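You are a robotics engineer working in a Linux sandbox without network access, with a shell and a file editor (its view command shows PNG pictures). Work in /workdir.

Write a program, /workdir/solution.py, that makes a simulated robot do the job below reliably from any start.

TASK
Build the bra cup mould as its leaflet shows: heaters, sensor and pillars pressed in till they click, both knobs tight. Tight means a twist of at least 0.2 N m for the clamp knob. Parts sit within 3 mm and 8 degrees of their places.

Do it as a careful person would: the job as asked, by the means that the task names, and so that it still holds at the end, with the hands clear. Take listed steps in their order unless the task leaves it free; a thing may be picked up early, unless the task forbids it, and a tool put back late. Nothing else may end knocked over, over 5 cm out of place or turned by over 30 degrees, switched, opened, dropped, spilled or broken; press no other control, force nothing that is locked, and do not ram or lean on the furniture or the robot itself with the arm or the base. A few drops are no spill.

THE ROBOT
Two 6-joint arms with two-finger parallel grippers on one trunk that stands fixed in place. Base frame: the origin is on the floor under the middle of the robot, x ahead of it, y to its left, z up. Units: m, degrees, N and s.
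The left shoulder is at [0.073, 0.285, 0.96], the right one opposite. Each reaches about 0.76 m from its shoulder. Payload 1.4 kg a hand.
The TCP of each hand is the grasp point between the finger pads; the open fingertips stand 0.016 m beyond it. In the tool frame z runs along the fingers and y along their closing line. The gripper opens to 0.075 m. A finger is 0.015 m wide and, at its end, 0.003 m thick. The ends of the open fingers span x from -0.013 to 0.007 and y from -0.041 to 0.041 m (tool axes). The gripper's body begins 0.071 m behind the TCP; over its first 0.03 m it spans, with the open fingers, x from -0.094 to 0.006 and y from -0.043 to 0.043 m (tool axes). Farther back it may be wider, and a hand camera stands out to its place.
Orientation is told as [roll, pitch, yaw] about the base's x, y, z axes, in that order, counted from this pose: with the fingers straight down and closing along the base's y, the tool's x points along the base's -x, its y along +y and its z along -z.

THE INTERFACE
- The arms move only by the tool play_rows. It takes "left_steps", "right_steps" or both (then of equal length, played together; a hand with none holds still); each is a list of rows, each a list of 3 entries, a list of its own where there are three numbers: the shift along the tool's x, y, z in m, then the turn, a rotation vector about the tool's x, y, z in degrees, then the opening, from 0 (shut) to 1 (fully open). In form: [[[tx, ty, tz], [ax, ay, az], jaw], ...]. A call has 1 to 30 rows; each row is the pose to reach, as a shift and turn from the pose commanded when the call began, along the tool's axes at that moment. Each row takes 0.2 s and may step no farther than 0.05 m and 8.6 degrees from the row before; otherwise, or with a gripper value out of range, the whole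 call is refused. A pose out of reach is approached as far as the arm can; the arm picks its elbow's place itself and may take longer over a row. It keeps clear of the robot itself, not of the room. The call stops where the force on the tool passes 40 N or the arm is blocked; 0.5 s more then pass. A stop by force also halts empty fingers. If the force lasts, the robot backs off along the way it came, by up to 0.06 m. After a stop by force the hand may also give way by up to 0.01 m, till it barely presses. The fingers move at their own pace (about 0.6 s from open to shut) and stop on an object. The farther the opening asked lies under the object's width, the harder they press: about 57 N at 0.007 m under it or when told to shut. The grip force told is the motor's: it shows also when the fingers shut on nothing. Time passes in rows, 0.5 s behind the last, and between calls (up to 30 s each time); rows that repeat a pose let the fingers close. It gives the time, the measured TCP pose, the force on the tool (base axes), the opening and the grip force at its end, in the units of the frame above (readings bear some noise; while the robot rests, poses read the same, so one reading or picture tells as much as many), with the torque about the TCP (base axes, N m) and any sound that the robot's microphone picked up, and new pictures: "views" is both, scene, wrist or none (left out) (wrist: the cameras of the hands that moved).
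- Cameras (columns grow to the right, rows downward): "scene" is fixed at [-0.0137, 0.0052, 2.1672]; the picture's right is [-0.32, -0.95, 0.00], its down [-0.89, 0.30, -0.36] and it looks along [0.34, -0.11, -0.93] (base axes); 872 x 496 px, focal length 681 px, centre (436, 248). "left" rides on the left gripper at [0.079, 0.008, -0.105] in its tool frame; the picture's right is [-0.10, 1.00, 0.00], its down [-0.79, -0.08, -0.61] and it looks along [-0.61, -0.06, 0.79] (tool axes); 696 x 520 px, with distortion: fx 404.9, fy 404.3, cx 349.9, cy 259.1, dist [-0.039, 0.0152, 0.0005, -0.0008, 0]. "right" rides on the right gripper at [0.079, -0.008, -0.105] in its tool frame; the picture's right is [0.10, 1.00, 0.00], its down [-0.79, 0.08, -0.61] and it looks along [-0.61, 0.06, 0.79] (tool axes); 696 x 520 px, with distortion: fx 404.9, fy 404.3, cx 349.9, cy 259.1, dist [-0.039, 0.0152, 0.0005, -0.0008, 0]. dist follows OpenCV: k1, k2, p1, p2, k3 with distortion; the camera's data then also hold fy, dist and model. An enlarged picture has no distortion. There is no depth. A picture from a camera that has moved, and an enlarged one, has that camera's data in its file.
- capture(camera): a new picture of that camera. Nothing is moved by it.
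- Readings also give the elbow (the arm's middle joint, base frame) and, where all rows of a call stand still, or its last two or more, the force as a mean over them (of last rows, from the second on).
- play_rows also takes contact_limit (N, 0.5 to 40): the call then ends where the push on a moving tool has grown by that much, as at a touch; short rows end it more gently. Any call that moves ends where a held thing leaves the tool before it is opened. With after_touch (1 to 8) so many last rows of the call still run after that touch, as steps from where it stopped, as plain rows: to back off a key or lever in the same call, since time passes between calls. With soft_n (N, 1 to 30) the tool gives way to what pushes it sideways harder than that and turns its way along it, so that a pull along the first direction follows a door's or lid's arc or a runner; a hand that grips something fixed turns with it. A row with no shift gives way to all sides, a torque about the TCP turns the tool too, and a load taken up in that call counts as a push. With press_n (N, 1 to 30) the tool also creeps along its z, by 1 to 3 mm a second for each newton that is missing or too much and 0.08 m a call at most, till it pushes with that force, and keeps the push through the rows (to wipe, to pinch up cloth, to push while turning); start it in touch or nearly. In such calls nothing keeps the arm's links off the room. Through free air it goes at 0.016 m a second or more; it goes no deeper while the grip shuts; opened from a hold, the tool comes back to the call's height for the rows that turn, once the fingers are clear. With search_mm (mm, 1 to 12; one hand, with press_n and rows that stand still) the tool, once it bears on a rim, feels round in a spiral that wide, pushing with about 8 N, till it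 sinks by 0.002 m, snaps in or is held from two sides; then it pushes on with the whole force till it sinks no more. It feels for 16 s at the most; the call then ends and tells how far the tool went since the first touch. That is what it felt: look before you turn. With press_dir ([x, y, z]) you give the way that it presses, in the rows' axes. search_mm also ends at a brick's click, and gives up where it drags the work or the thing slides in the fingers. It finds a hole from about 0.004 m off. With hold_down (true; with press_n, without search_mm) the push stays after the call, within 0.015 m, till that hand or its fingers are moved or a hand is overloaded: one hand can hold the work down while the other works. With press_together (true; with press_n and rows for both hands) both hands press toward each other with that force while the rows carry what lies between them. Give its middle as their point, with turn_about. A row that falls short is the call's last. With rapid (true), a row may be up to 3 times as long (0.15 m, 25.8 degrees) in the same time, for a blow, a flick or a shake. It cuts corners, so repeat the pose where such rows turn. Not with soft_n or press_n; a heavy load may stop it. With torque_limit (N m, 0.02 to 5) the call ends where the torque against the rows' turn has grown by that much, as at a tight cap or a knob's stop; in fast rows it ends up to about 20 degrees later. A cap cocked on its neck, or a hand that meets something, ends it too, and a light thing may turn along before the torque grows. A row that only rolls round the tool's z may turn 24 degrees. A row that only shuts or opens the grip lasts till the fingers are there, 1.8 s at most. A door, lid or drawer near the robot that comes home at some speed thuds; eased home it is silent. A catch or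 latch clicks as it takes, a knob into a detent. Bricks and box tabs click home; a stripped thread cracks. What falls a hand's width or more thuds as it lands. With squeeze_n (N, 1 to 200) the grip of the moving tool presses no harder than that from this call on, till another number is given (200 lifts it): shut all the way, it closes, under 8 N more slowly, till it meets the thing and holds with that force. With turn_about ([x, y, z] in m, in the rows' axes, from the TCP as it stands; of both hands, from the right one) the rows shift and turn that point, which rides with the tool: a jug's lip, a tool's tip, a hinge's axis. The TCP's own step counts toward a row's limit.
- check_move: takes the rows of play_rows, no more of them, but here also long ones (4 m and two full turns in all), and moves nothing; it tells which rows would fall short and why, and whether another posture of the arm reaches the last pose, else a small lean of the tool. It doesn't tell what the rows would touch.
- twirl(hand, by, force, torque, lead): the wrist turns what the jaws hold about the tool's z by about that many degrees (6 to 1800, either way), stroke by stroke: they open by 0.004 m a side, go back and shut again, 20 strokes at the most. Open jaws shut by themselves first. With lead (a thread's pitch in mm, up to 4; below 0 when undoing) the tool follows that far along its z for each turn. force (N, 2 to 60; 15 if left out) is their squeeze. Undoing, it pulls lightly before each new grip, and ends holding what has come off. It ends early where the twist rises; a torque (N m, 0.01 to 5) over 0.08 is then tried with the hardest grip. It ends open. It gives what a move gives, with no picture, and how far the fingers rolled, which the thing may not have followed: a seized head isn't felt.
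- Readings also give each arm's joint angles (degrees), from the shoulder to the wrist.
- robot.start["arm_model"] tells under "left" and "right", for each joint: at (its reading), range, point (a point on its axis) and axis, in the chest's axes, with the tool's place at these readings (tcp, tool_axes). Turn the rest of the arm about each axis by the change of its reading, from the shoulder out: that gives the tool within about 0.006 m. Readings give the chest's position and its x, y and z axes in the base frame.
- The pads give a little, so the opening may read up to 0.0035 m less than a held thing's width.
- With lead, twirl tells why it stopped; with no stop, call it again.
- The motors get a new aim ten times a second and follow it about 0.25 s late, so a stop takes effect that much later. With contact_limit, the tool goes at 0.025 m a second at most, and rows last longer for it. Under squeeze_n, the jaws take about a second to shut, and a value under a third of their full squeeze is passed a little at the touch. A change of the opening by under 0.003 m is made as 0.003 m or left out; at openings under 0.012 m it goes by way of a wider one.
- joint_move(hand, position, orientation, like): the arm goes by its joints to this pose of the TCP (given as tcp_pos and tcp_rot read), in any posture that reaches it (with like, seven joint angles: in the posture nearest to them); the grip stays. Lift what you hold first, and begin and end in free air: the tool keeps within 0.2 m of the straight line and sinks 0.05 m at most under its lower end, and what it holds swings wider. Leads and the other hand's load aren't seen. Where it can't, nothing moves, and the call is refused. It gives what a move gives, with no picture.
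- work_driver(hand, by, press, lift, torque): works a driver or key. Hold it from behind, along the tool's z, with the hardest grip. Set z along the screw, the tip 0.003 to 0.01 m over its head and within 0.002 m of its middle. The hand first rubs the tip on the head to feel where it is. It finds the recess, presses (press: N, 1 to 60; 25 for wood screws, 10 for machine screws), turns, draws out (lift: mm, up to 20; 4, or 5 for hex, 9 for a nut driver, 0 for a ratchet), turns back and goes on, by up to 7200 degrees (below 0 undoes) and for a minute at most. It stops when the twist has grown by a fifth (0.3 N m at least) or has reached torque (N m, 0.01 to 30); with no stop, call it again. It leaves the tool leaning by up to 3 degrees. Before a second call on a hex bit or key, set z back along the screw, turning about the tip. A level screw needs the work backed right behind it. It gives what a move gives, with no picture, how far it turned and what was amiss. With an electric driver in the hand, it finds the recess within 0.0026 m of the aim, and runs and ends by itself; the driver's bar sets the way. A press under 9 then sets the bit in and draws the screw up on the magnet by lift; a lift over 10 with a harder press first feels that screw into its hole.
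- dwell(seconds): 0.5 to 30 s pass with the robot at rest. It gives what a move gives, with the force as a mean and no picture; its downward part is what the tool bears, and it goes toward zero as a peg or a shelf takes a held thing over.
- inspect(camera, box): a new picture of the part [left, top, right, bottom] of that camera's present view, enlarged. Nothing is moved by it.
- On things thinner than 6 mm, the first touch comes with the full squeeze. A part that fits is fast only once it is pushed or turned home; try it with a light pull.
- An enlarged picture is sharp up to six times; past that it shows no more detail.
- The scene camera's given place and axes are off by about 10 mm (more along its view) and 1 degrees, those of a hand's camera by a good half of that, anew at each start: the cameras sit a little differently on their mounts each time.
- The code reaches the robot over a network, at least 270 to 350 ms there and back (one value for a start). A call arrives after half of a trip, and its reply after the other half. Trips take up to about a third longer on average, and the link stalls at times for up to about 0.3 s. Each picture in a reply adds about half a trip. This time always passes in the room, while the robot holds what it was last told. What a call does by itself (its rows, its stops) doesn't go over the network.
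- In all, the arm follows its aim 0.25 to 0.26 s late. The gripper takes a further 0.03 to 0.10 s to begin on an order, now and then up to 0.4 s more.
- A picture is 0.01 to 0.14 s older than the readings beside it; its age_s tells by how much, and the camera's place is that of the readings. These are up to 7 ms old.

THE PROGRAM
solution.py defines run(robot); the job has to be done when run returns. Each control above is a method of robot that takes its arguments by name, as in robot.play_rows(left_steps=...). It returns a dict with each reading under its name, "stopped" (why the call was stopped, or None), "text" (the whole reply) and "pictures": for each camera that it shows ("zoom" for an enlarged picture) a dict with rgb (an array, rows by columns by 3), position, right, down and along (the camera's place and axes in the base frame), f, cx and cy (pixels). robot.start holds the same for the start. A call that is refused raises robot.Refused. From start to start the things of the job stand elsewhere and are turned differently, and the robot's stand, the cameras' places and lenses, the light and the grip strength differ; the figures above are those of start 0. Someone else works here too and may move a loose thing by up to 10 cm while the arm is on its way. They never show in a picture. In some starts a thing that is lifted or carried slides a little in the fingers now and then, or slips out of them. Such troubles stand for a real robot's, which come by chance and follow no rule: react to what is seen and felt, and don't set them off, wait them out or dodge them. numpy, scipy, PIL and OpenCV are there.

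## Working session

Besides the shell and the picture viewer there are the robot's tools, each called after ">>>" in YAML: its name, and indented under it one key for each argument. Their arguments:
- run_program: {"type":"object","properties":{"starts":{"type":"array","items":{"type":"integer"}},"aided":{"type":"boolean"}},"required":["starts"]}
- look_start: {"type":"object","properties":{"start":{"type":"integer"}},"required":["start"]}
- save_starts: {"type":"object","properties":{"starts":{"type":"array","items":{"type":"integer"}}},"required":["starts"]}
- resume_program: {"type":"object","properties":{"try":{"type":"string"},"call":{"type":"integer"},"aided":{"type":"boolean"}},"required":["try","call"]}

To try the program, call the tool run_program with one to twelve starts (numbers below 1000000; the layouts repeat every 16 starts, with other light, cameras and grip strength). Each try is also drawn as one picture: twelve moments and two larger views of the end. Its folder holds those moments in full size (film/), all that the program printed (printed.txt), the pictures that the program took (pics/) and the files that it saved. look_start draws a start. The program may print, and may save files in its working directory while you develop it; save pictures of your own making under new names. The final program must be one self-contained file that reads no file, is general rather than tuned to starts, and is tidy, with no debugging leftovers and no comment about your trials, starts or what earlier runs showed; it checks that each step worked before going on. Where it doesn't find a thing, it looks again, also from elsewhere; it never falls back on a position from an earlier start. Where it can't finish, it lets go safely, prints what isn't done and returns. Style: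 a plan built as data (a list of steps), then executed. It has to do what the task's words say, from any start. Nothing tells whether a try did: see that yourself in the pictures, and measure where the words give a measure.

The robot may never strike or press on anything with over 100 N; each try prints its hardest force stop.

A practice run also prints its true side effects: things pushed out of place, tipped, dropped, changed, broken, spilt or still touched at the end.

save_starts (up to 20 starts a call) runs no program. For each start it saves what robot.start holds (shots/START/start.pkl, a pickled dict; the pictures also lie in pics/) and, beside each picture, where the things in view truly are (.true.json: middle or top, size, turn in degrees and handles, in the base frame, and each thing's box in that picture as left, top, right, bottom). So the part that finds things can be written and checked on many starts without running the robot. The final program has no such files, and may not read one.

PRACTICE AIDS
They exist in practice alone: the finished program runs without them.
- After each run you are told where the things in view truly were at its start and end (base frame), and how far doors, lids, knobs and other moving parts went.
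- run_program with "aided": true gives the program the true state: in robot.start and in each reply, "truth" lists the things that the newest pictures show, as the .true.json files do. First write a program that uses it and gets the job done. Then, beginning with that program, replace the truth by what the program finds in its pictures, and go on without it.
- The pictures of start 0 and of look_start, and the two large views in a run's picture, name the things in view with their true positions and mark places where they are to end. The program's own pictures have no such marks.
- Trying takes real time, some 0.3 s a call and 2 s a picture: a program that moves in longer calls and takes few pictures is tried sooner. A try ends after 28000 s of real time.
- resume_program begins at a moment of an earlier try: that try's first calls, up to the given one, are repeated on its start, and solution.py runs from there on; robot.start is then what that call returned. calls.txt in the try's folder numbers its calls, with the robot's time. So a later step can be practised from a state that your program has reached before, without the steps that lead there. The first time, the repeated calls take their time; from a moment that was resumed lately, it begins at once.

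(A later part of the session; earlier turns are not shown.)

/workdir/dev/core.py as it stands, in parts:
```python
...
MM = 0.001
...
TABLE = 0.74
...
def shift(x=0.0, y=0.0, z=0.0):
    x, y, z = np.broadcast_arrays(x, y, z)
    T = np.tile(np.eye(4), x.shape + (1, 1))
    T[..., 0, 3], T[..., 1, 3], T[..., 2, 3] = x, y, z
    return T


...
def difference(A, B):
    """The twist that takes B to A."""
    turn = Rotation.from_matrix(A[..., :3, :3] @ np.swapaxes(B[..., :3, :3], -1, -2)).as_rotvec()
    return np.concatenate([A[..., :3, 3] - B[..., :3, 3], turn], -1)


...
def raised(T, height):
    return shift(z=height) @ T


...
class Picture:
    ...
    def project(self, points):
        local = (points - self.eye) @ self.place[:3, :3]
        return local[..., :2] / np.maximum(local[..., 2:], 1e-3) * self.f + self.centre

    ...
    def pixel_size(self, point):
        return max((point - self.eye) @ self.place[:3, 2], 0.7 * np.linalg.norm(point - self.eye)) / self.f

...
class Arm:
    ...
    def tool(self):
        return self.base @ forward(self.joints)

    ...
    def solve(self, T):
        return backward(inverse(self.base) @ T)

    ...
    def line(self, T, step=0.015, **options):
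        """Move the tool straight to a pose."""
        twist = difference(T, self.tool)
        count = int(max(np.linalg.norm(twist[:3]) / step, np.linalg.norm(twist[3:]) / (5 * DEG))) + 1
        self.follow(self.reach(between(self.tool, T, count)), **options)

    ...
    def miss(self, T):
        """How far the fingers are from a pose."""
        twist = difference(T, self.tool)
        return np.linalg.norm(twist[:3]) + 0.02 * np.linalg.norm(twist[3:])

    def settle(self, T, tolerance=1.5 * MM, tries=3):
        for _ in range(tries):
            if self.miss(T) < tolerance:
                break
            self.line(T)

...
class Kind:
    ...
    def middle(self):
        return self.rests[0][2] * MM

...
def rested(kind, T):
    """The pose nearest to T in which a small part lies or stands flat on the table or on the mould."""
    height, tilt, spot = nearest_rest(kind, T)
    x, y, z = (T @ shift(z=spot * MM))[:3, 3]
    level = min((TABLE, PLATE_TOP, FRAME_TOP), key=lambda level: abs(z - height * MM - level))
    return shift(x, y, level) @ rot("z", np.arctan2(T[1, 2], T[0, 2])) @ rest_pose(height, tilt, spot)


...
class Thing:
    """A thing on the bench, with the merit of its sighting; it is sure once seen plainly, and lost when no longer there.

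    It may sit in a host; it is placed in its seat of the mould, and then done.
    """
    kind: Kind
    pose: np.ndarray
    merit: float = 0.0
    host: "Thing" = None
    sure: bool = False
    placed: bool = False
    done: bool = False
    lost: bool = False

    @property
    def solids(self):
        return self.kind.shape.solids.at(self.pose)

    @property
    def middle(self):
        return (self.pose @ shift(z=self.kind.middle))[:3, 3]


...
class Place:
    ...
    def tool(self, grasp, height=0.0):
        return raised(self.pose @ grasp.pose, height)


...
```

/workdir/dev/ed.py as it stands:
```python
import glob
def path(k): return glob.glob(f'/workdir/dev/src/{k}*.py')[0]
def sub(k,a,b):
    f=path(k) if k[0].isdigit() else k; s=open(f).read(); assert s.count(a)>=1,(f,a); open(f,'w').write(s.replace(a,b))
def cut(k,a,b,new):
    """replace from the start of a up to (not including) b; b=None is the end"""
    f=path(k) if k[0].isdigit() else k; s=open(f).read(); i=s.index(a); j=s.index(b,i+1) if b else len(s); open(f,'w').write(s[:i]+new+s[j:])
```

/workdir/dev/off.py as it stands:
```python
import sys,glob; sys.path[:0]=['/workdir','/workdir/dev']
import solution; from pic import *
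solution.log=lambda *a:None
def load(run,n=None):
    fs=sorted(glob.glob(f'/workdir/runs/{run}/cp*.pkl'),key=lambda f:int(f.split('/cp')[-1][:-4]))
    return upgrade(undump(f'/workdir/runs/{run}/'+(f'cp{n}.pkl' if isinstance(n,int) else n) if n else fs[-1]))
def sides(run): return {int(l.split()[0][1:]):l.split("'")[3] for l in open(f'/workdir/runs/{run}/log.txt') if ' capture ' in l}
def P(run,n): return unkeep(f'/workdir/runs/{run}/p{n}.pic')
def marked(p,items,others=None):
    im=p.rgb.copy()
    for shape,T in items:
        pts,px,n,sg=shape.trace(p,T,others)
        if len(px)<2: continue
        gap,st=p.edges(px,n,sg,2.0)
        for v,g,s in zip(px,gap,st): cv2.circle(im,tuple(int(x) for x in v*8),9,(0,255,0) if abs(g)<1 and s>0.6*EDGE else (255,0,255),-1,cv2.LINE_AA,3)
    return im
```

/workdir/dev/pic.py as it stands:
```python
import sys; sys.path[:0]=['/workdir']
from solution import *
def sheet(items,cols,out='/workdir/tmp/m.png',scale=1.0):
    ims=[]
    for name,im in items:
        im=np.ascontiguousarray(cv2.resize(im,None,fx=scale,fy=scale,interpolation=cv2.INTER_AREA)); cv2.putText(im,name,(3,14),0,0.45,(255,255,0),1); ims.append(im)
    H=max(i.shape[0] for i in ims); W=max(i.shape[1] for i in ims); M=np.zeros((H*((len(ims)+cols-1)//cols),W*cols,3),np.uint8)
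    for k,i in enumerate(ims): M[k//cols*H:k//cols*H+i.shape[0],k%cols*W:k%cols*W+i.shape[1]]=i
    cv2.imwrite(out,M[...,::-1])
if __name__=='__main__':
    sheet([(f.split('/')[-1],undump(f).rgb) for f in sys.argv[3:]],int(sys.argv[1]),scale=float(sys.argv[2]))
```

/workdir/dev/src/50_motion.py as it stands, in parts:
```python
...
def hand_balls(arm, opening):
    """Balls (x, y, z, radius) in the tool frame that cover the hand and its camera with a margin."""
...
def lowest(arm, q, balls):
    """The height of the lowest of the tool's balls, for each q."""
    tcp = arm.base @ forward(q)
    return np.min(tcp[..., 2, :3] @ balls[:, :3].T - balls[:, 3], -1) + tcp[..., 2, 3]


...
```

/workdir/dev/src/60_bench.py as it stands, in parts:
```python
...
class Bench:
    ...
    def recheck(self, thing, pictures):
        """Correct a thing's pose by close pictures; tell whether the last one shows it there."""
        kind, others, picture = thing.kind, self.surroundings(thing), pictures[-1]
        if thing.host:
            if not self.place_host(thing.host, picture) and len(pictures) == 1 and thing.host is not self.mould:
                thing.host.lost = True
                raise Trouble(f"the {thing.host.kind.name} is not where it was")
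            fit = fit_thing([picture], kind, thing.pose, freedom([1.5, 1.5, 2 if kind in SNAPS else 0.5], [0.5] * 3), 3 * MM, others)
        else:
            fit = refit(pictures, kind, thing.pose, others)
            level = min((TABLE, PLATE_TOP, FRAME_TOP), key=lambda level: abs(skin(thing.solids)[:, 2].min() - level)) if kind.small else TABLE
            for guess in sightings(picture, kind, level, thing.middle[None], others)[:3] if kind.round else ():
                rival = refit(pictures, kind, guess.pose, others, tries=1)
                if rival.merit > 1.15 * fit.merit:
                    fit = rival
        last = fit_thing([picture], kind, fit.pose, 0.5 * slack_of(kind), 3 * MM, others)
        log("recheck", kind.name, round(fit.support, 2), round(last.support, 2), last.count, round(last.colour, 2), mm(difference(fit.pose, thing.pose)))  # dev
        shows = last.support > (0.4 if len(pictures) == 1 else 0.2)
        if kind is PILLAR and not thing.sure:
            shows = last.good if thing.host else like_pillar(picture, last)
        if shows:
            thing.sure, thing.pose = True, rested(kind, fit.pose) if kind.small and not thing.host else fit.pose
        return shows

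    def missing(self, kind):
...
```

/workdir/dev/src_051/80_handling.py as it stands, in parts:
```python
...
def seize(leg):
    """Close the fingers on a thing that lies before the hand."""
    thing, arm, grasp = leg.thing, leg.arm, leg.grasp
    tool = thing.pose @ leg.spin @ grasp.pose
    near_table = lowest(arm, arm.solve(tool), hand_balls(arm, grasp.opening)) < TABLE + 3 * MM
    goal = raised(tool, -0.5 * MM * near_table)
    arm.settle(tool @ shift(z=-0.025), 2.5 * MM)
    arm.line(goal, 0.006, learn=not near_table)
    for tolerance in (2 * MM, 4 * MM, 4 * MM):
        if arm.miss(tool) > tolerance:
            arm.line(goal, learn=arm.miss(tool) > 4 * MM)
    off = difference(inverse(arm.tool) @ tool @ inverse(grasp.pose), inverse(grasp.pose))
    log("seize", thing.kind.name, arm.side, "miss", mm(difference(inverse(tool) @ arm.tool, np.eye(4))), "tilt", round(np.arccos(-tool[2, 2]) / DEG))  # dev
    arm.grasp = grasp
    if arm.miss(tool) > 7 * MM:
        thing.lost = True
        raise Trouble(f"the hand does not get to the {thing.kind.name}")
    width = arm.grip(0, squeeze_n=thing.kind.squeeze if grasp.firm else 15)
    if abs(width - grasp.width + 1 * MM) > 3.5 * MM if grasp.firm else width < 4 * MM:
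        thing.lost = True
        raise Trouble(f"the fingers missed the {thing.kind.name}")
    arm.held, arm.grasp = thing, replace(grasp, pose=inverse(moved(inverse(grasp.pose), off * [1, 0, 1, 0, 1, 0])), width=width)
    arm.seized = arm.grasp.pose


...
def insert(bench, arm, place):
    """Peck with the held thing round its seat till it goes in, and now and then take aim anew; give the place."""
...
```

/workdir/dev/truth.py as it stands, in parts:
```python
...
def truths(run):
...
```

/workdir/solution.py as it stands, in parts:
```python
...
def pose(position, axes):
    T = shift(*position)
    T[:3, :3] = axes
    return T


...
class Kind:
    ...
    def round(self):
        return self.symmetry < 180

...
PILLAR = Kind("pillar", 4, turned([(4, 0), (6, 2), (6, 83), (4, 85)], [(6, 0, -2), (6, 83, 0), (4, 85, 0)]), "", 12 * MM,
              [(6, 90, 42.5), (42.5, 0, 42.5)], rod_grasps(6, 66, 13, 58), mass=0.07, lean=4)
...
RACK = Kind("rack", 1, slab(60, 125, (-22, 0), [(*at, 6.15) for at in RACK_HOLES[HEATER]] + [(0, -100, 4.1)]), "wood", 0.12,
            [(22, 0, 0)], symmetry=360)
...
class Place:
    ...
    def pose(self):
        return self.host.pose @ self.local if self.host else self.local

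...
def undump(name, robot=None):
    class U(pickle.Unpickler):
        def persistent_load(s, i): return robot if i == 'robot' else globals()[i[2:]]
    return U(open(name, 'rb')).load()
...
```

```bash
cd /workdir; cat > tmp/e3.py <<'EOF'
import sys; sys.path.insert(0,'/workdir/dev')
from ed import *
sub('45','''    It may sit in a host; it is placed in its seat of the mould, and then done.
''','''    It may sit in a host; it is placed in its seat of the mould, and then done. sunk is how much lower
    than it can lie it showed to the nearest hand, which is higher by as much than it reads.
''')
sub('45','''    lost: bool = False

    @property
    def solids''','''    lost: bool = False
    sunk: float = 0.0

    @property
    def solids''')
sub('60','''            thing.sure, thing.pose = True, rested(kind, fit.pose) if kind.small and not thing.host else fit.pose
''','''            thing.sure, thing.pose = True, rested(kind, fit.pose) if kind.small and not thing.host else fit.pose
            thing.sunk = np.clip(1.3 * (thing.middle[2] - (fit.pose @ shift(z=kind.middle))[2, 3] - 1.5 * MM), 0, 6 * MM)
''')
cut('80','''    tool = thing.pose @ leg.spin @ grasp.pose
    near_table''','''    off = difference(''','''    tool = thing.pose @ leg.spin @ grasp.pose
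    near_table = lowest(arm, arm.solve(tool), hand_balls(arm, grasp.opening)) < TABLE + 3 * MM
    goal, height = raised(tool, -0.5 * MM * near_table - thing.sunk), tool[2, 3]
    arm.settle(raised(tool, -thing.sunk) @ shift(z=-0.025), 2.5 * MM)
    for tolerance in (0, 2 * MM, 4 * MM, 4 * MM):
        if arm.miss(tool) > tolerance:
            arm.line(goal, 0.015 if tolerance else 0.006, learn=arm.miss(tool) > 4 * MM if tolerance else not near_table)
            tool[2, 3] = np.clip(arm.tool[2, 3], height - thing.sunk, height)
''')
EOF
python3 tmp/e3.py; sed -n '/^def seize/,/^def holds/p' dev/src/80_handling.py; grep -n "TROUBLE\|^STEP fit pillar\|^put pillar\|^press \|DROP\|^sits pillar" runs/051_start42/log.txt | awk -F: '$1>560' | cut -c1-170 | head -70
```

```text
def seize(leg):
    """Close the fingers on a thing that lies before the hand."""
    thing, arm, grasp = leg.thing, leg.arm, leg.grasp
    tool = thing.pose @ leg.spin @ grasp.pose
    near_table = lowest(arm, arm.solve(tool), hand_balls(arm, grasp.opening)) < TABLE + 3 * MM
    goal, height = raised(tool, -0.5 * MM * near_table - thing.sunk), tool[2, 3]
    arm.settle(raised(tool, -thing.sunk) @ shift(z=-0.025), 2.5 * MM)
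    for tolerance in (0, 2 * MM, 4 * MM, 4 * MM):
        if arm.miss(tool) > tolerance:
            arm.line(goal, 0.015 if tolerance else 0.006, learn=arm.miss(tool) > 4 * MM if tolerance else not near_table)
            tool[2, 3] = np.clip(arm.tool[2, 3], height - thing.sunk, height)
    off = difference(inverse(arm.tool) @ tool @ inverse(grasp.pose), inverse(grasp.pose))
    log("seize", thing.kind.name, arm.side, "miss", mm(difference(inverse(tool) @ arm.tool, np.eye(4))), "tilt", round(np.arccos(-tool[2, 2]) / DEG))  # dev
    arm.grasp = grasp
    if arm.miss(tool) > 7 * MM:
        thing.lost = True
        raise Trouble(f"the hand does not get to the {thing.kind.name}")
    width = arm.grip(0, squeeze_n=thing.kind.squeeze if grasp.firm else 15)
    if abs(width - grasp.width + 1 * MM) > 3.5 * MM if grasp.firm else width < 4 * MM:
        thing.lost = True
        raise Trouble(f"the fingers missed the {thing.kind.name}")
    arm.held, arm.grasp = thing, replace(grasp, pose=inverse(moved(inverse(grasp.pose), off * [1, 0, 1, 0, 1, 0])), width=width)
    arm.seized = arm.grasp.pose


def holds(arm):
615:press 20 snap None [ 0.7 -1.8 -1.5]
620:STEP fit pillar 1 of 4 389 cpu 201 wall 2145 MB 206 367
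639:DROP pillar 398 [ 521. -246.  793.]
642:TROUBLE 400 fit pillar 1 of 4 : the pillar has slipped out (injected) @ fit_part>move>carry>put>bring>travel>dropping
673:put pillar height 0.7 heard 
707:press 20  None [-0.6  1.8 -0.3]
709:press 26  stopped in row 6 (right hand): the arm was blocked; the commanded pose is now the measured one [ 0.3 -0.9 -2.5]
711:press 31  stopped in row 5 (right hand): the arm was blocked; the commanded pose is now the measured one [ 0.6 -1.1  0.6]
713:press 31  stopped in row 5 (right hand): the arm was blocked; the commanded pose is now the measured one [-1.2 -1.2 -3.3]
715:press 35  stopped in row 5 (right hand): the arm was blocked; the commanded pose is now the measured one [ -4.8  -0.9 -15. ]
716:put pillar height -13.9 heard 
721:sits pillar 0.48 47 [ 0.2 -0.1 -0.8] 0.2
726:sits pillar 0.5 101 [ 0.3  0.1 -0.4] 0.4
745:press 26  None [-1.1 -2.   0.4]
747:press 31  stopped in row 5 (left hand): the arm was blocked; the commanded pose is now the measured one [-0.9 -1.1 -0.8]
749:press 31  stopped in row 5 (left hand): the arm was blocked; the commanded pose is now the measured one [-1.2 -1.  -1. ]
751:press 35  stopped in row 5 (left hand): the arm was blocked; the commanded pose is now the measured one [ -1.2   0.6 -11.6]
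753:press 35  stopped in row 5 (left hand): the arm was blocked; the commanded pose is now the measured one [ -1.5   0.8 -17.9]
756:TROUBLE 470 fit pillar 1 of 4 : the pillar is not home @ fit_part
761:sits pillar 0.66 104 [ 0.2 -0.2 -0.2] 0.2
778:press 26  None [1.4 2.5 0.5]
780:press 31  stopped in row 5 (left hand): the arm was blocked; the commanded pose is now the measured one [-0.2  0.2 -0.8]
782:press 31  stopped in row 5 (left hand): the arm was blocked; the commanded pose is now the measured one [-1.3 -0.4 -4.2]
784:press 35  stopped in row 5 (left hand): the arm was blocked; the commanded pose is now the measured one [-1.1 -0.4 -4.2]
786:press 35  stopped in row 5 (left hand): the arm was blocked; the commanded pose is now the measured one [-1.2  0.8 -4.6]
789:TROUBLE 489 fit pillar 1 of 4 : the pillar is not home @ fit_part
794:sits pillar 0.72 102 [ 0.2 -0.4  0.3] 0.3
812:press 26  None [ 0.7  0.8 -0.3]
814:press 31  stopped in row 5 (left hand): the arm was blocked; the commanded pose is now the measured one [ 0.   0.4 -1.2]
816:press 31  stopped in row 5 (left hand): the arm was blocked; the commanded pose is now the measured one [-0.5  0.3 -3.2]
818:press 35  stopped in row 5 (left hand): the arm was blocked; the commanded pose is now the measured one [ -1.2  -0.4 -13.5]
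820:press 35  stopped in row 5 (left hand): the arm was blocked; the commanded pose is now the measured one [ -1.3   0.7 -23.2]
823:TROUBLE 509 fit pillar 1 of 4 : the pillar is not home @ fit_part
828:sits pillar 0.71 102 [ 0.2 -0.4  0.5] 0.3
847:press 26  None [ 0.3 -1.5 -0.6]
849:press 31  stopped in row 5 (left hand): the arm was blocked; the commanded pose is now the measured one [ 0.2 -0.7 -1.9]
851:press 31  stopped in row 5 (left hand): the arm was blocked; the commanded pose is now the measured one [-0.5 -1.2 -4.9]
853:press 35  stopped in row 5 (left hand): the arm was blocked; the commanded pose is now the measured one [ -4.5   1.2 -35.2]
856:TROUBLE 529 fit pillar 1 of 4 : the pillar is not home @ fit_part
893:press 20  None [ 1.   1.  -0.2]
895:press 26  None [2.3 3.7 0.3]
897:press 31  stopped in row 6 (left hand): the arm was blocked; the commanded pose is now the measured one [-0.3  1.3 -1.7]
899:press 31  stopped in row 5 (left hand): the arm was blocked; the commanded pose is now the measured one [ 0.4  1.5 -1.8]
901:press 35  stopped in row 5 (left hand): the arm was blocked; the commanded pose is now the measured one [ 0.1  2.3 -1.8]
903:press 35  stopped in row 5 (left hand): the arm was blocked; the commanded pose is now the measured one [ 0.1  1.3 -1.7]
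904:put pillar height -1.9 heard 
909:sits pillar 0.57 37 [ 0.2 -0.6 -1.2] 0.4
929:press 26  stopped in row 6 (right hand): the arm was blocked; the commanded pose is now the measured one [ 0.3  0.7 -1.2]
931:press 31  stopped in row 5 (right hand): the arm was blocked; the commanded pose is now the measured one [-0.8  0.6 -2.2]
933:press 31  stopped in row 5 (right hand): the arm was blocked; the commanded pose is now the measured one [-0.4 -0.3 -2.5]
935:press 35  stopped in row 5 (right hand): the arm was blocked; the commanded pose is now the measured one [-2.1 -0.2 -4. ]
937:press 35  stopped in row 5 (right hand): the arm was blocked; the commanded pose is now the measured one [-3.3 -0.7 -3.9]
940:TROUBLE 580 fit pillar 1 of 4 : the pillar is not home @ fit_part
976:press 20  None [ 0.  -0.1 -0.4]
978:press 26  None [ 0.7  1.9 -0.5]
980:press 31  stopped in row 5 (left hand): the arm was blocked; the commanded pose is now the measured one [-1.4 -1.1 -2.2]
982:press 31  stopped in row 5 (left hand): the arm was blocked; the commanded pose is now the measured one [ -0.   -3.8 -11. ]
984:press 35  stopped in row 5 (left hand): the force on the tool passed its limit at 40 N (the readings are from after the stop); the commanded pose is now the measured 
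985:put pillar height -13.4 heard 
990:sits pillar 0.64 69 [ 0.4  0.  -0.5] 0.5
1007:press 26  None [1.  2.6 0.1]
1009:press 31  stopped in row 6 (left hand): the arm was blocked; the commanded pose is now the measured one [-0.4  1.  -0.8]
1011:press 31  stopped in row 5 (left hand): the arm was blocked; the commanded pose is now the measured one [-0.7  1.1 -1.2]
1013:press 35  stopped in row 5 (left hand): the arm was blocked; the commanded pose is now the measured one [-0.5  1.  -1.7]
1015:press 35  stopped in row 5 (left hand): the arm was blocked; the commanded pose is now the measured one [ -7.8   4.8 -23.7]
1018:TROUBLE 626 fit pillar 1 of 4 : the pillar is not home @ fit_part
1023:sits pillar 0.63 100 [ 0.5 -0.1 -1.1] 0.1
1041:press 26  None [-0.5 -0.8  0.3]
1043:press 31  stopped in row 6 (left hand): the arm was blocked; the commanded pose is now the measured one [-0.8 -0.6 -0.7]
1045:press 31  stopped in row 5 (left hand): the arm was blocked; the commanded pose is now the measured one [-0.6  0.3 -0.7]
```

```bash
cd /workdir; cat dev/truth.py | head -30; cat dev/v.py; for s in 42 33 44 46 50 41; do echo "== $s"; grep -n "TROUBLE.*pillar\|^put pillar\|DROP pillar\|^seize pillar\|^sift pillar\|^press .*snap" runs/051_start$s/log.txt | cut -c1-110 | awk -F: 'BEGIN{p=0} /TROUBLE|DROP/{p=1} p&&n<9{print;n++}'; done
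```

```text
import pickle,glob,os
def truths(run):
    out={}
    f=f'/workdir/runs/{run}/truth.pkl'
    if not os.path.exists(f): return out
    with open(f,'rb') as h:
        for _ in range(100000):
            try: n,t=pickle.load(h)
            except Exception: break
            out[n]=t
    return out
import sys; sys.path[:0]=['/workdir/dev']
from off import *
run=sys.argv[1]
sheet([(n,P(run,int(n)).rgb) for n in sys.argv[3:]],3,scale=float(sys.argv[2]))
== 42
639:DROP pillar 398 [ 521. -246.  793.]
642:TROUBLE 400 fit pillar 1 of 4 : the pillar has slipped out (injected) @ fit_part>move>carry>put>bring>trav
653:sift pillar 1.08 True [ 514. -202.  767.]
665:seize pillar right miss [-0.1  0.5 -0.2  0.   0.1 -0.1] tilt 0
673:put pillar height 0.7 heard 
687:seize pillar right miss [ 1.8  1.6  0.8 -0.3  0.2  0. ] tilt 53
716:put pillar height -13.9 heard 
742:seize pillar left miss [-0.4 -1.7  0.2 -0.  -0.   0.2] tilt 15
756:TROUBLE 470 fit pillar 1 of 4 : the pillar is not home @ fit_part
== 33
616:DROP pillar 396 [ 611. -334.  832.]
619:TROUBLE 398 fit pillar 1 of 4 : the pillar has slipped out (injected) @ fit_part>move>carry>put>bring>trav
630:sift pillar 1.75 True [ 610. -336.  804.]
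646:seize pillar right miss [ 0.3 -0.3 -0.5  0.3  0.  -0.1] tilt 58
666:press 20 snap None [-1.9  2.4 -2.4]
667:put pillar height -0.6 heard snap
687:seize pillar right miss [-0.3 -0.9  1.2 -0.  -0.2  0.1] tilt 30
709:press 31 snap stopped in row 5 (right hand): the arm was blocked; the commanded pose is now the measured o
710:put pillar height -5.1 heard snap
== 44
752:DROP pillar 466 [ 553. -434.  825.]
755:TROUBLE 468 fit pillar 1 of 4 : the pillar has slipped out (injected) @ fit_part>move>carry>put>bring>trav
770:sift pillar 1.15 True [ 550. -436.  804.]
785:seize pillar right miss [ 2.1  0.9  0.8  0.1  0.3 -0. ] tilt 30
809:press 26 snap stopped in row 6 (right hand): the arm was blocked; the commanded pose is now the measured o
810:put pillar height -0.8 heard snap
830:seize pillar right miss [-0.2  1.2 -0.2 -0.2 -0.4  0.1] tilt 15
847:put pillar height -1.2 heard snap
864:seize pillar right miss [ 1.6 -0.3  0.5  0.2  0.5  0.1] tilt 14
== 46
741:TROUBLE 458 fit pillar 3 of 4 : the pillar has slipped out @ fit_part>move>carry>lifting>lift>check_hold
754:sift pillar 0.88 False [ 677. -389.  804.]
763:sift pillar 1.09 True [ 695. -239.  783.]
779:seize pillar right miss [ 0.1 -0.1  0.6 -0.1  0.3 -0. ] tilt 39
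814:press 20 snap None [-0.5 -1.3 -3.5]
815:put pillar height 0.3 heard snap
832:seize pillar right miss [ 0.5  0.6 -0.7  0.   0.3 -0.1] tilt 39
847:put pillar height 1.5 heard snap
== 50
703:TROUBLE 432 fit pillar 2 of 4 : the right arm was stopped: stopped in row 1 (right hand): the held thing l
716:sift pillar 1.48 True [ 697. -393.  785.]
732:seize pillar right miss [-0.9 -1.3 -0.8  0.2 -0.4 -0. ] tilt 49
750:press 20 snap None [ 0.2  3.4 -1.9]
751:put pillar height -1.5 heard snap
772:seize pillar right miss [-0.1 -0.6 -0.8 -0.   0.2 -0. ] tilt 50
792:press 26 snap None [-1.4  1.3 -2.8]
793:put pillar height -1.6 heard snap
811:seize pillar right miss [-1.  -1.  -1.1 -0.  -0.4  0.1] tilt 50
== 41
688:TROUBLE 427 fit pillar 1 of 4 : the pillar has slipped out @ fit_part>move>carry>lifting>lift>check_hold
701:sift pillar 0.59 False [443. -16. 746.]
709:sift pillar 1.19 True [443.  -8. 746.]
725:seize pillar right miss [-1.6  1.1  0.3 -0.3 -0.  -0.1] tilt 34
744:press 20 snap None [-2.1  3.6 -3.2]
745:put pillar height -5.1 heard snap
763:seize pillar right miss [ 0.3 -1.5  3.   0.3  0.1 -0.1] tilt 45
782:press 20 snap None [ 1.4  3.4 -0.4]
783:put pillar height 0.1 heard snap
```

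```bash
cd /workdir; sed -n '642,690p' runs/051_start42/log.txt | grep "capture\|recheck\|sift" | cut -c1-100; sed -n '700,726p' runs/051_start41/log.txt | grep "capture\|recheck\|sift" | cut -c1-100; ls runs/051_start42/pics | head -5; python3 - <<'EOF'
import sys; sys.path[:0]=['/workdir/dev']
from truth import truths
for run,rng in (('051_start42',(395,440)),('051_start41',(420,460))):
    T=truths(run)
    for n in sorted(T):
        if rng[0]<=n<=rng[1]:
            print(run,n,[ {k:v for k,v in t.items() if k not in('box','size')} for t in (T[n] if isinstance(T[n],list) else sum(T[n].values(),[])) if 'pillar' in t.get('name','') and t['centre'][2]<.775])
EOF
```

```text
   #404 capture {'camera': 'right'}
   #406 capture {'camera': 'right'}
recheck pillar 0.63 0.63 108 nan [-0.4 -0.   0.1 -0.1 -0.   0.6]
sift pillar 1.08 True [ 514. -202.  767.]
   #408 capture {'camera': 'right'}
recheck pillar 0.65 0.63 122 nan [-0.3  0.  -0.1  0.1  0.   0.1]
   #410 capture {'camera': 'right'}
recheck pillar 0.58 0.63 125 nan [ 0.4  0.8 -1.2  0.3  0.  -0.2]
   #417 capture {'camera': 'right'}
   #423 capture {'camera': 'right'}
recheck pillar 0.55 0.54 121 nan [ 0.4  0.4  0.1  0.  -0.   0.2]
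   #425 capture {'camera': 'right'}
recheck pillar 0.5 0.55 44 nan [ 0.1  0.   0.   0.  -0.2 -0. ]
recheck pillar 0.41 0.39 112 nan [-3.8  2.3 -0.5 -0.  -0.1 -5.7]
sift pillar 0.59 False [443. -16. 746.]
   #437 capture {'camera': 'right'}
   #439 capture {'camera': 'right'}
recheck pillar 0.59 0.6 110 nan [ 3.9  5.3  0.3  0.   0.  -0.6]
sift pillar 1.19 True [443.  -8. 746.]
   #441 capture {'camera': 'right'}
recheck pillar 0.46 0.43 112 nan [ 3.8  5.4 -1.5 -0.1 -0.3  3.4]
   #443 capture {'camera': 'right'}
recheck pillar 0.68 0.7 133 nan [-2.1 -3.7 -0.9 -0.2 -0.3 -3.4]
000_left.json
000_left.png
000_right.json
000_right.png
000_scene.json
051_start42 404 [{'name': 'guide pillar', 'centre': [0.5, -0.2, 0.768], 'yaw': -179.0, 'tilt': 90, 'foot_top_z': [0.76, 0.776]}]
051_start42 406 [{'name': 'guide pillar', 'centre': [0.5, -0.2, 0.768], 'yaw': -179.0, 'tilt': 90, 'foot_top_z': [0.76, 0.776]}]
051_start42 408 [{'name': 'guide pillar', 'centre': [0.5, -0.2, 0.768], 'yaw': -179.0, 'tilt': 90, 'foot_top_z': [0.76, 0.776]}]
051_start42 410 [{'name': 'guide pillar', 'centre': [0.5, -0.2, 0.768], 'yaw': -179.0, 'tilt': 90, 'foot_top_z': [0.76, 0.776]}]
051_start42 417 [{'name': 'guide pillar', 'centre': [0.371, -0.608, 0.77], 'yaw': 90.0, 'tilt': 90, 'foot_top_z': [0.762, 0.778]}]
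051_start42 423 [{'name': 'guide pillar', 'centre': [0.374, -0.607, 0.746], 'yaw': 90.0, 'tilt': 90, 'foot_top_z': [0.738, 0.754]}]
051_start42 425 [{'name': 'guide pillar', 'centre': [0.374, -0.607, 0.746], 'yaw': 90.0, 'tilt': 90, 'foot_top_z': [0.738, 0.754]}]
051_start42 435 []
051_start42 436 []
051_start41 421 [{'name': 'guide pillar', 'centre': [0.433, -0.016, 0.746], 'yaw': 61.0, 'tilt': 90, 'foot_top_z': [0.739, 0.753]}, {'name': 'guide pillar', 'centre': [0.426, -0.098, 0.746], 'yaw': 60.0, 'tilt': 90, 'foot_top_z': [0.74, 0.752]}]
051_start41 433 [{'name': 'guide pillar', 'centre': [0.435, -0.01, 0.746], 'yaw': 60.0, 'tilt': 90, 'foot_top_z': [0.738, 0.754]}, {'name': 'guide pillar', 'centre': [0.426, -0.098, 0.746], 'yaw': 60.0, 'tilt': 90, 'foot_top_z': [0.74, 0.752]}]
051_start41 435 [{'name': 'guide pillar', 'centre': [0.435, -0.01, 0.746], 'yaw': 60.0, 'tilt': 90, 'foot_top_z': [0.738, 0.754]}, {'name': 'guide pillar', 'centre': [0.426, -0.098, 0.746], 'yaw': 60.0, 'tilt': 90, 'foot_top_z': [0.74, 0.752]}]
051_start41 437 [{'name': 'guide pillar', 'centre': [0.435, -0.01, 0.746], 'yaw': 60.0, 'tilt': 90, 'foot_top_z': [0.738, 0.754]}, {'name': 'guide pillar', 'centre': [0.426, -0.098, 0.746], 'yaw': 60.0, 'tilt': 90, 'foot_top_z': [0.74, 0.752]}]
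051_start41 439 [{'name': 'guide pillar', 'centre': [0.435, -0.01, 0.746], 'yaw': 60.0, 'tilt': 90, 'foot_top_z': [0.738, 0.754]}, {'name': 'guide pillar', 'centre': [0.426, -0.098, 0.746], 'yaw': 60.0, 'tilt': 90, 'foot_top_z': [0.74, 0.752]}]
051_start41 441 [{'name': 'guide pillar', 'centre': [0.435, -0.01, 0.746], 'yaw': 60.0, 'tilt': 90, 'foot_top_z': [0.738, 0.754]}, {'name': 'guide pillar', 'centre': [0.426, -0.098, 0.746], 'yaw': 60.0, 'tilt': 90, 'foot_top_z': [0.74, 0.752]}]
051_start41 443 [{'name': 'guide pillar', 'centre': [0.435, -0.01, 0.746], 'yaw': 60.0, 'tilt': 90, 'foot_top_z': [0.738, 0.754]}, {'name': 'guide pillar', 'centre': [0.426, -0.098, 0.746], 'yaw': 60.0, 'tilt': 90, 'foot_top_z': [0.74, 0.752]}]
051_start41 452 [{'name': 'guide pillar', 'centre': [0.435, -0.01, 0.746], 'yaw': 60.0, 'tilt': 90, 'foot_top_z': [0.738, 0.754]}]
051_start41 453 [{'name': 'guide pillar', 'centre': [0.435, -0.01, 0.746], 'yaw': 60.0, 'tilt': 90, 'foot_top_z': [0.738, 0.754]}]
```

```bash
cd /workdir; grep -n "def sheet" -A16 dev/pic.py; cat > tmp/pe.py <<'EOF'
import sys; sys.path[:0]=['/workdir/dev']
from off import *
ims=[]
for run,n,c in (('051_start42',406,(514,-202,767)),('051_start42',408,(514,-202,767)),('051_start42',410,(514,-202,767)),('051_start42',423,None),('051_start41',439,(446,-3,746)),('051_start41',443,(446,-3,746))):
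    p=P(run,n)
    if c is None: c=(388,-609,746)
    u=p.project(np.array(c)*MM).astype(int); r=int(0.055/p.pixel_size(np.array(c)*MM))
    im=cv2.getRectSubPix(p.rgb,(2*r,2*r),tuple(map(float,u)))
    ims.append((f'{run[-2:]} {n}',cv2.resize(im,(520,520),interpolation=cv2.INTER_CUBIC)))
sheet(ims,3,scale=1)
EOF
python3 tmp/pe.py
```

```text
3:def sheet(items,cols,out='/workdir/tmp/m.png',scale=1.0):
4-    ims=[]
5-    for name,im in items:
6-        im=np.ascontiguousarray(cv2.resize(im,None,fx=scale,fy=scale,interpolation=cv2.INTER_AREA)); cv2.putText(im,name,(3,14),0,0.45,(255,255,0),1); ims.append(im)
7-    H=max(i.shape[0] for i in ims); W=max(i.shape[1] for i in ims); M=np.zeros((H*((len(ims)+cols-1)//cols),W*cols,3),np.uint8)
8-    for k,i in enumerate(ims): M[k//cols*H:k//cols*H+i.shape[0],k%cols*W:k%cols*W+i.shape[1]]=i
9-    cv2.imwrite(out,M[...,::-1])
10-if __name__=='__main__':
11-    sheet([(f.split('/')[-1],undump(f).rgb) for f in sys.argv[3:]],int(sys.argv[1]),scale=float(sys.argv[2]))
```

View /workdir/tmp/m.png

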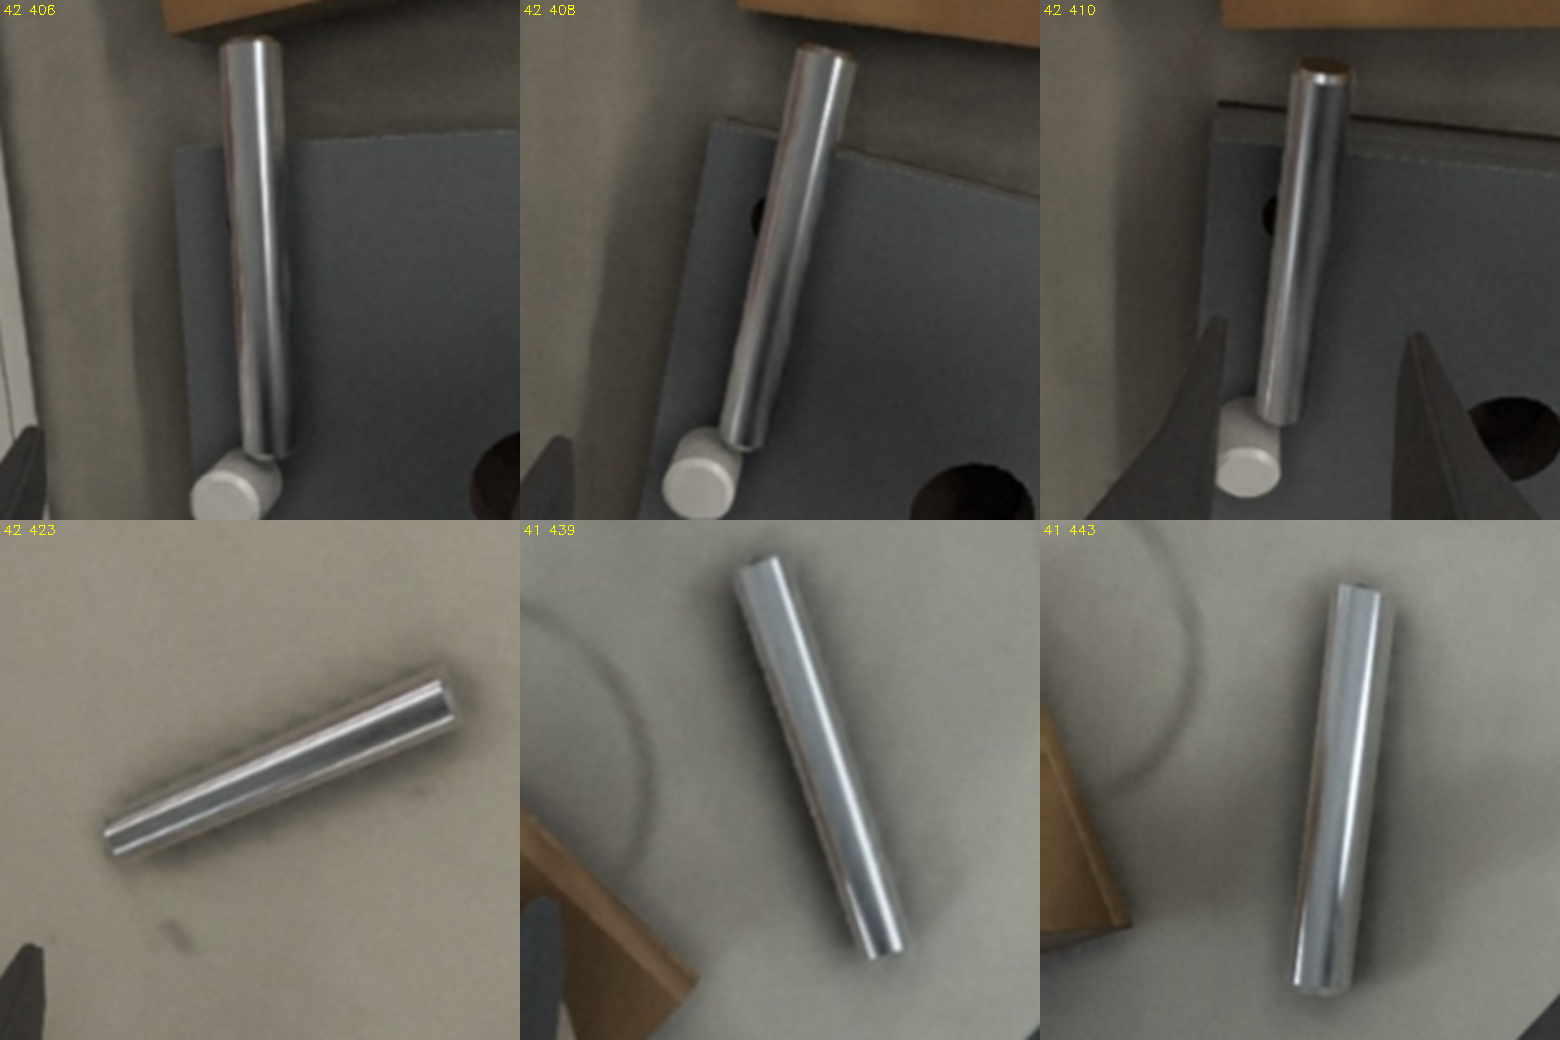

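```bash
cd /workdir; python3 - <<'EOF'
import sys; sys.path[:0]=['/workdir/dev']
from truth import truths
T=truths('051_start42'); last=None
for n in sorted(T):
    if n>=390:
        L=[ (t['centre'],t['yaw'],t.get('tilt')) for t in (T[n] if isinstance(T[n],list) else sum(T[n].values(),[])) if 'pillar' in t.get('name','') and t['centre'][2]<.80 and t['centre'][1]>-.3]
        if L and L!=last: print(n,L); last=L
EOF
sed -n '/^def sightings/,/^class Thing/p' dev/src/45_finding.py; sed -n '/^def nearest_rest/,/^def rested/p' dev/src/45_finding.py;  sed -n '/^class Place/,$p' dev/src/45_finding.py
```

```text
391 [([0.498, -0.273, 0.787], -83.0, 0)]
404 [([0.5, -0.2, 0.768], -179.0, 90)]
449 [([0.502, 0.037, 0.787], -129.0, 180)]
473 [([0.502, 0.037, 0.787], -134.0, 180)]
561 [([0.502, 0.037, 0.787], -131.0, 180)]
587 [([0.502, 0.037, 0.787], -135.0, 180)]
610 [([0.502, 0.037, 0.787], -134.0, 180)]
696 [([0.502, 0.037, 0.787], -133.0, 180)]
717 [([0.502, 0.037, 0.787], -134.0, 180)]
732 [([0.502, 0.037, 0.787], -128.0, 180)]
756 [([0.502, 0.037, 0.787], -135.0, 180)]
780 [([0.502, 0.037, 0.787], -133.0, 180)]
def sightings(picture, kind, level, points, others):
    """Fits of things of a kind that rest on a level near some points, the best first."""
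    spread, step = kind.spread
    offsets = np.stack(grid(*[np.arange(-spread, spread + 1e-6, step) * MM] * 2, [0.0]), 1)
    fits = []
    for rests in [[rest] for rest in kind.rests] if kind is PILLAR else [kind.rests]:
        guesses = []
        for pixel in picture.project(points):
            poses = []
            for height, tilt, spot in rests:
                place = picture.on_level(pixel, level + height * MM)
                poses += list(shift(*place[:2], level) @ rot("z", headings_of(kind, tilt, place)) @ rest_pose(height, tilt, spot))
            guesses += search_outline(*kind.looks([picture], place), poses, offsets, 0.7 * step * MM, 3)
        guesses = [T for score, T in sorted(guesses, key=lambda guess: -guess[0])
                   if score > 0.15 and (kind is not PILLAR or not tilt or gleams(picture, T))]
        fits += [fit_thing([picture], kind, T, slack_of(kind), 1.2 * step * MM, others) for T in guesses[:3 * kind.count + 6]]
    return sorted(fits, key=lambda fit: -fit.merit)


@dataclass(eq=False)
class Thing:
def nearest_rest(kind, T):
    return min(kind.rests, key=lambda rest: abs(np.cos(rest[1] * DEG) - T[2, 2]))


def rested(kind, T):
class Place:
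    """Where a thing may be put, on the table or so deep into a host, and what that costs."""
    local: np.ndarray
    depth: float = 0.0
    host: Thing = None
    cost: float = 0.0

    @property
    def pose(self):
        return self.host.pose @ self.local if self.host else self.local

    def spun(self, spin):
        return replace(self, local=self.local @ spin)

    def tool(self, grasp, height=0.0):
        return raised(self.pose @ grasp.pose, height)
```

```bash
cd /workdir; grep -H "TROUBLE" runs/04[89]*/log.txt runs/05*/log.txt | grep -v injected | sed 's/.*TROUBLE [0-9]* //; s/^[^:]*: //; s/stopped in row [0-9]* ([a-z]* hand)//; s/; the commanded.*@/ @/; s/left\|right//g' | cut -c1-150 | sort | uniq -c | sort -rn | head -50; grep "TROUBLE" runs/051_start41/log.txt runs/051_start46/log.txt runs/051_start33/log.txt | cut -c6-190
```

```text
     20 no grasp takes a spring to its place @ fit_part>move>make_room
     17 the pillar is not home @ fit_part
     17 the fingers have lost the knob @ fit_part>tighten
     16 the rack can not be shifted out of the way @ fit_part>move>make_room>shift_rack
     15 the heater is not where it was @ fit_part>move>carry>approach
     12 the heater does not find its seat @ fit_part>move>carry>put>insert
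     12 the fingers missed the heater @ fit_part>move>carry>seize
     10 the  arm finds no free way @ fit_part>move>carry>approach>view>travel>fold>dropping>steer
      7 the rack can not be shifted out of the way @ fetch_strays>move_aside>move>make_room>shift_rack
      7 the fingers missed the knob @ fetch_strays>move_aside>move>carry>seize
      7 no grasp takes a spring to its place @ fetch_strays>move_aside>move>make_room
      7 no grasp takes a heater to its place @ fetch_strays>move_aside>move>make_room
      5 the  arm finds no free way @ fit_part>move>carry>put>bring>travel>dropping>steer
      5 the  arm finds no free way @ fit_part>move>carry>approach>travel>dropping>steer
      4 the  arm was stopped: : the held thing  the tool @ fit_part>move>carry>put>bring>travel>dropping>steer>follow>send
      4 no pillar is in sight @ fit_part>candidates
      3 the spring is not where it was @ fit_part>move>carry>approach
      3 the sensor is not where it was @ fit_part>move>carry>approach
      3 the pillar has slipped out @ fit_part>move>carry>lifting>lift>check_hold
      3 the knob is not where it was @ fit_part>move>carry>approach
      3 the knob does not find its seat @ fit_part>move>carry>put>insert
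      3 the heater is not home @ fit_part
      2 the spring has slipped out @ fit_part>move>carry>put>bring>take_aim>check_hold
      2 the fingers missed the heater @ fetch_strays>move_aside>move>carry>seize
      2 the  arm was stopped: : the held thing  the tool @ fit_part>move>carry>put>bring>travel>steer>follow>send
      2 the  arm was stopped: : the arm was blocked @ fit_part>move>carry>put>insert>line>follow>send
      2 the  arm finds no free way @ fit_part>move>carry>put>bring>travel>steer
      2 the  arm does not reach @ fit_part>tighten>reach
      2 no grasp takes the spring to its place @ fit_part>move>carry>approach
      2 no grasp takes a pillar to its place @ fit_part>move>make_room
      1 the spring does not stay still in the hand @ fit_part>move>carry>put>bring
      1 the sensor does not find its seat @ fit_part>move>carry>put>insert
      1 the plate is not where it was @ fit_part>move>carry>put>insert>bring>take_aim
      1 the plate is not where it was @ fit_part>move>carry>put>bring>take_aim
      1 the pillar is not where it was @ fit_part>move>carry>approach
      1 the pillar is not where it was @ fetch_strays>move_aside>move>carry>approach
      1 the pillar does not come free @ fit_part>move>carry>lifting>lift
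      1 the knob is not where it was @ fetch_strays>move_aside>move>carry>approach
      1 the knob is not home @ fit_part
      1 the heater is not in its seat @ fit_part
      1 the heater can not be brought to its place as it is held @ fit_part>move>carry>put>insert>bring>suit
      1 the heater can not be brought to its place as it is held @ fit_part>move>carry>put>bring>suit
      1 the hand does not get to the sensor @ fetch_strays>move_aside>move>carry>seize
      1 the hand does not get to the pillar @ fit_part>move>carry>seize
      1 the die is not where it was @ fit_part>move>carry>approach
      1 the  arm was stopped: out of reach @ fit_part>tighten>follow>send
      1 the  arm was stopped: out of reach @ fit_part>press_home>line>follow>send
      1 the  arm was stopped: : the held thing  the tool @ fetch_strays>move_aside>move>make_room>move_aside>move>carry>put>bring>travel>dropping>steer>follow
      1 the  arm was stopped: : the arm was blocked @ recover>free_hands>withdraw>grip>send
051_start41/log.txt:TROUBLE 137 fetch the parts that lie out of the way : the right arm was stopped: stopped in row 6 (right hand): the held thing left the tool; the commanded pose is n
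051_start41/log.txt:TROUBLE 427 fit pillar 1 of 4 : the pillar has slipped out @ fit_part>move>carry>lifting>lift>check_hold
051_start41/log.txt:TROUBLE 496 fit pillar 3 of 4 : the pillar does not come free @ fit_part>move>carry>lifting>lift
051_start41/log.txt:TROUBLE 663 fit spring 4 of 4 : the right arm was stopped: stopped in row 9 (right hand): the held thing left the tool; the commanded pose is now the measured one @ 
051_start41/log.txt:TROUBLE 682 fit spring 4 of 4 : no grasp takes a spring to its place @ fit_part>move>make_room
051_start41/log.txt:TROUBLE 688 fit spring 4 of 4 : no grasp takes a spring to its place @ fit_part>move>make_room
051_start41/log.txt:TROUBLE 694 fit spring 4 of 4 : no grasp takes a spring to its place @ fit_part>move>make_room
051_start41/log.txt:TROUBLE 700 fit spring 4 of 4 : no grasp takes a spring to its place @ fit_part>move>make_room
051_start41/log.txt:TROUBLE 708 fit spring 4 of 4 : no grasp takes a spring to its place @ fit_part>move>make_room
051_start41/log.txt:TROUBLE 718 fit spring 4 of 4 : no grasp takes a spring to its place @ fit_part>move>make_room
051_start41/log.txt:TROUBLE 726 fit spring 4 of 4 : no grasp takes a spring to its place @ fit_part>move>make_room
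051_start41/log.txt:TROUBLE 732 fit spring 4 of 4 : the rack can not be shifted out of the way @ fit_part>move>make_room>shift_rack
051_start41/log.txt:TROUBLE 734 fit spring 4 of 4 : no grasp takes a spring to its place @ fit_part>move>make_room
051_start41/log.txt:TROUBLE 740 fit spring 4 of 4 : the rack can not be shifted out of the way @ fit_part>move>make_room>shift_rack
051_start41/log.txt:TROUBLE 742 fit spring 4 of 4 : no grasp takes a spring to its place @ fit_part>move>make_room
051_start46/log.txt:TROUBLE 458 fit pillar 3 of 4 : the pillar has slipped out @ fit_part>move>carry>lifting>lift>check_hold
051_start46/log.txt:TROUBLE 695 fit frame 1 of 1 : the left arm was stopped: stopped in row 1 (left hand): the arm was blocked; the commanded pose is now the measured one @ fit_part>mov
051_start46/log.txt:TROUBLE 722 fit frame 1 of 1 : the left arm was stopped: stopped in row 1 (left hand): the arm was blocked; the commanded pose is now the measured one @ fit_part>mov
051_start33/log.txt:TROUBLE 185 fit heater 2 of 4 : the heater is not where it was @ fit_part>move>carry>approach
051_start33/log.txt:TROUBLE 247 fit heater 3 of 4 : the heater can not be brought to its place as it is held @ fit_part>move>carry>put>bring>suit
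051_start33/log.txt:TROUBLE 398 fit pillar 1 of 4 : the pillar has slipped out (injected) @ fit_part>move>carry>put>bring>travel>dropping
051_start33/log.txt:TROUBLE 606 fit spring 4 of 4 : no grasp takes the spring to its place @ fit_part>move>carry>approach
051_start33/log.txt:TROUBLE 608 fit spring 4 of 4 : no grasp takes a spring to its place @ fit_part>move>make_room
051_start33/log.txt:TROUBLE 616 fit spring 4 of 4 : no grasp takes the spring to its place @ fit_part>move>carry>approach
051_start33/log.txt:TROUBLE 618 fit spring 4 of 4 : no grasp takes a spring to its place @ fit_part>move>make_room
051_start33/log.txt:TROUBLE 749 fit knob 1 of 2 : the fingers have lost the knob @ fit_part>tighten
```

```bash
cd /workdir; cat > tmp/sr.py <<'EOF'
import sys; sys.path[:0]=['/workdir/dev','/workdir/tmp']
from off import *
import solution as S
B=undump('runs/051_start56/end160.pkl')
for t in B.things: print(t.kind.name,(t.middle*1000).round(),t.host and t.host.kind.name, t.pose[:3,2].round(2)) if t.kind in (PILLAR,RACK) or t.middle[0]>.62 else None
EOF
python3 tmp/sr.py; awk '/TROUBLE 125/,/TROUBLE 246/' runs/051_start56/log.txt | grep -v "^   #\|^host\|^recheck" | cut -c1-200 | head -50
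```

```text
rack [ 513. -230.  762.] None [-0.    0.01  1.  ]
pillar [ 562. -136.  787.] rack [-0.    0.01  1.  ]
pillar [ 550. -236.  786.] rack [-0.    0.01  1.  ]
pillar [ 541. -284.  788.] rack [-0.    0.01  1.  ]
spring [ 661. -436.  763.] None [0. 0. 1.]
heater [ 692. -188.  748.] None [-0.65  0.76  0.  ]
pillar [ 582. -151.  767.] None [-0.9  -0.43  0.  ]
TROUBLE 125 fetch the parts that lie out of the way : the pillar has slipped out (injected) @ fetch_strays>move_aside>move>make_room>move_aside>move>carry>put>bring>travel>dropping
SEARCH pillar 127
sift pillar 1.39 True [ 582. -151.  767.]
SEARCHED pillar 5 missing 0
stray heater [ 621. -146.  748.]
plan heater 4.7 48 0r12:1.2 78r12:0.6
room heater {'pillar1': -8, 'pillar2': 0, 'pillar13': -3, 'rack14': -10}
plan pillar 3.3 2 0r1:0.3 1r1:0.2
plan pillar 3.4 4 0r4:0.6 1r4:0.2
drag [-32.   0.   0.] gap 4.4 swept 0
seize pillar right miss [ 0.2  0.8 -0.7 -0.2 -0.2 -0.1] tilt 30
locate rack 0.83 473 [ 1.3  5.6  0.6  0.  -0.3 -7.3]
plan heater 6.4 54 0r36:1.9 34r36:0.0
seize heater right miss [ 0.7 -0.6  1.  -0.1  0.   0. ] tilt 23
put heater height 1.4 heard 
stray pillar [ 582. -151.  767.]
plan pillar 7.3 3 0r10:0.1 32r10:0.1
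plan pillar 7.3 3 0r10:0.1 32r10:0.1
room pillar {'pillar0': -6, 'pillar1': 6, 'rack14': 0}
plan pillar 3.0 2 0r2:0.2 1r2:0.2
plan pillar 3.0 2 0r2:0.2 1r2:0.2
plan pillar 3.1 2 0r3:0.1 1r3:0.1
plan pillar 3.0 2 0r2:0.2 1r2:0.2
plan pillar 2.9 2 0r2:0.2 1r2:0.2
plan pillar 2.9 2 0r2:0.2 1r2:0.2
plan pillar 3.0 2 0r2:0.2 1r2:0.2
plan pillar 2.9 2 0r2:0.2 1r2:0.2
plan pillar 3.4 2 0r4:0.6 1r4:0.2
plan pillar 3.4 2 0r4:0.6 1r4:0.2
plan pillar 3.1 2 0r3:0.1 1r3:0.1
plan pillar 3.0 2 0r2:0.2 1r2:0.2
plan pillar 3.4 2 0r4:0.6 1r4:0.2
plan pillar 3.4 2 0r4:0.6 1r4:0.2
plan pillar 3.0 2 0r2:0.2 1r2:0.3
plan pillar 2.9 2 0r2:0.2 1r2:0.2
plan pillar 3.1 2 0r3:0.1 1r3:0.1
plan pillar 3.0 2 0r2:0.2 1r2:0.2
plan pillar 3.4 2 0r4:0.6 1r4:0.2
plan pillar 3.4 2 0r4:0.6 1r4:0.2
plan pillar 3.0 2 0r2:0.2 1r2:0.3
plan pillar 2.9 2 0r2:0.2 1r2:0.2
plan pillar 3.4 2 0r4:0.6 1r4:0.2
plan pillar 3.4 2 0r4:0.6 1r4:0.2
TROUBLE 160 fetch the parts that lie out of the way : the rack can not be shifted out of the way @ fetch_strays>move_aside>move>make_room>shift_rack
stray pillar [ 582. -151.  767.]
plan pillar 7.5 3 0r10:0.1 32r10:0.1
plan pillar 7.5 3 0r10:0.1 32r10:0.1
room pillar {'pillar0': -6, 'pillar1': 6, 'rack14': 0}
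plan pillar 2.8 2 0r3:0.1 1r3:0.1
plan pillar 2.8 2 0r3:0.2 1r3:0.1
```

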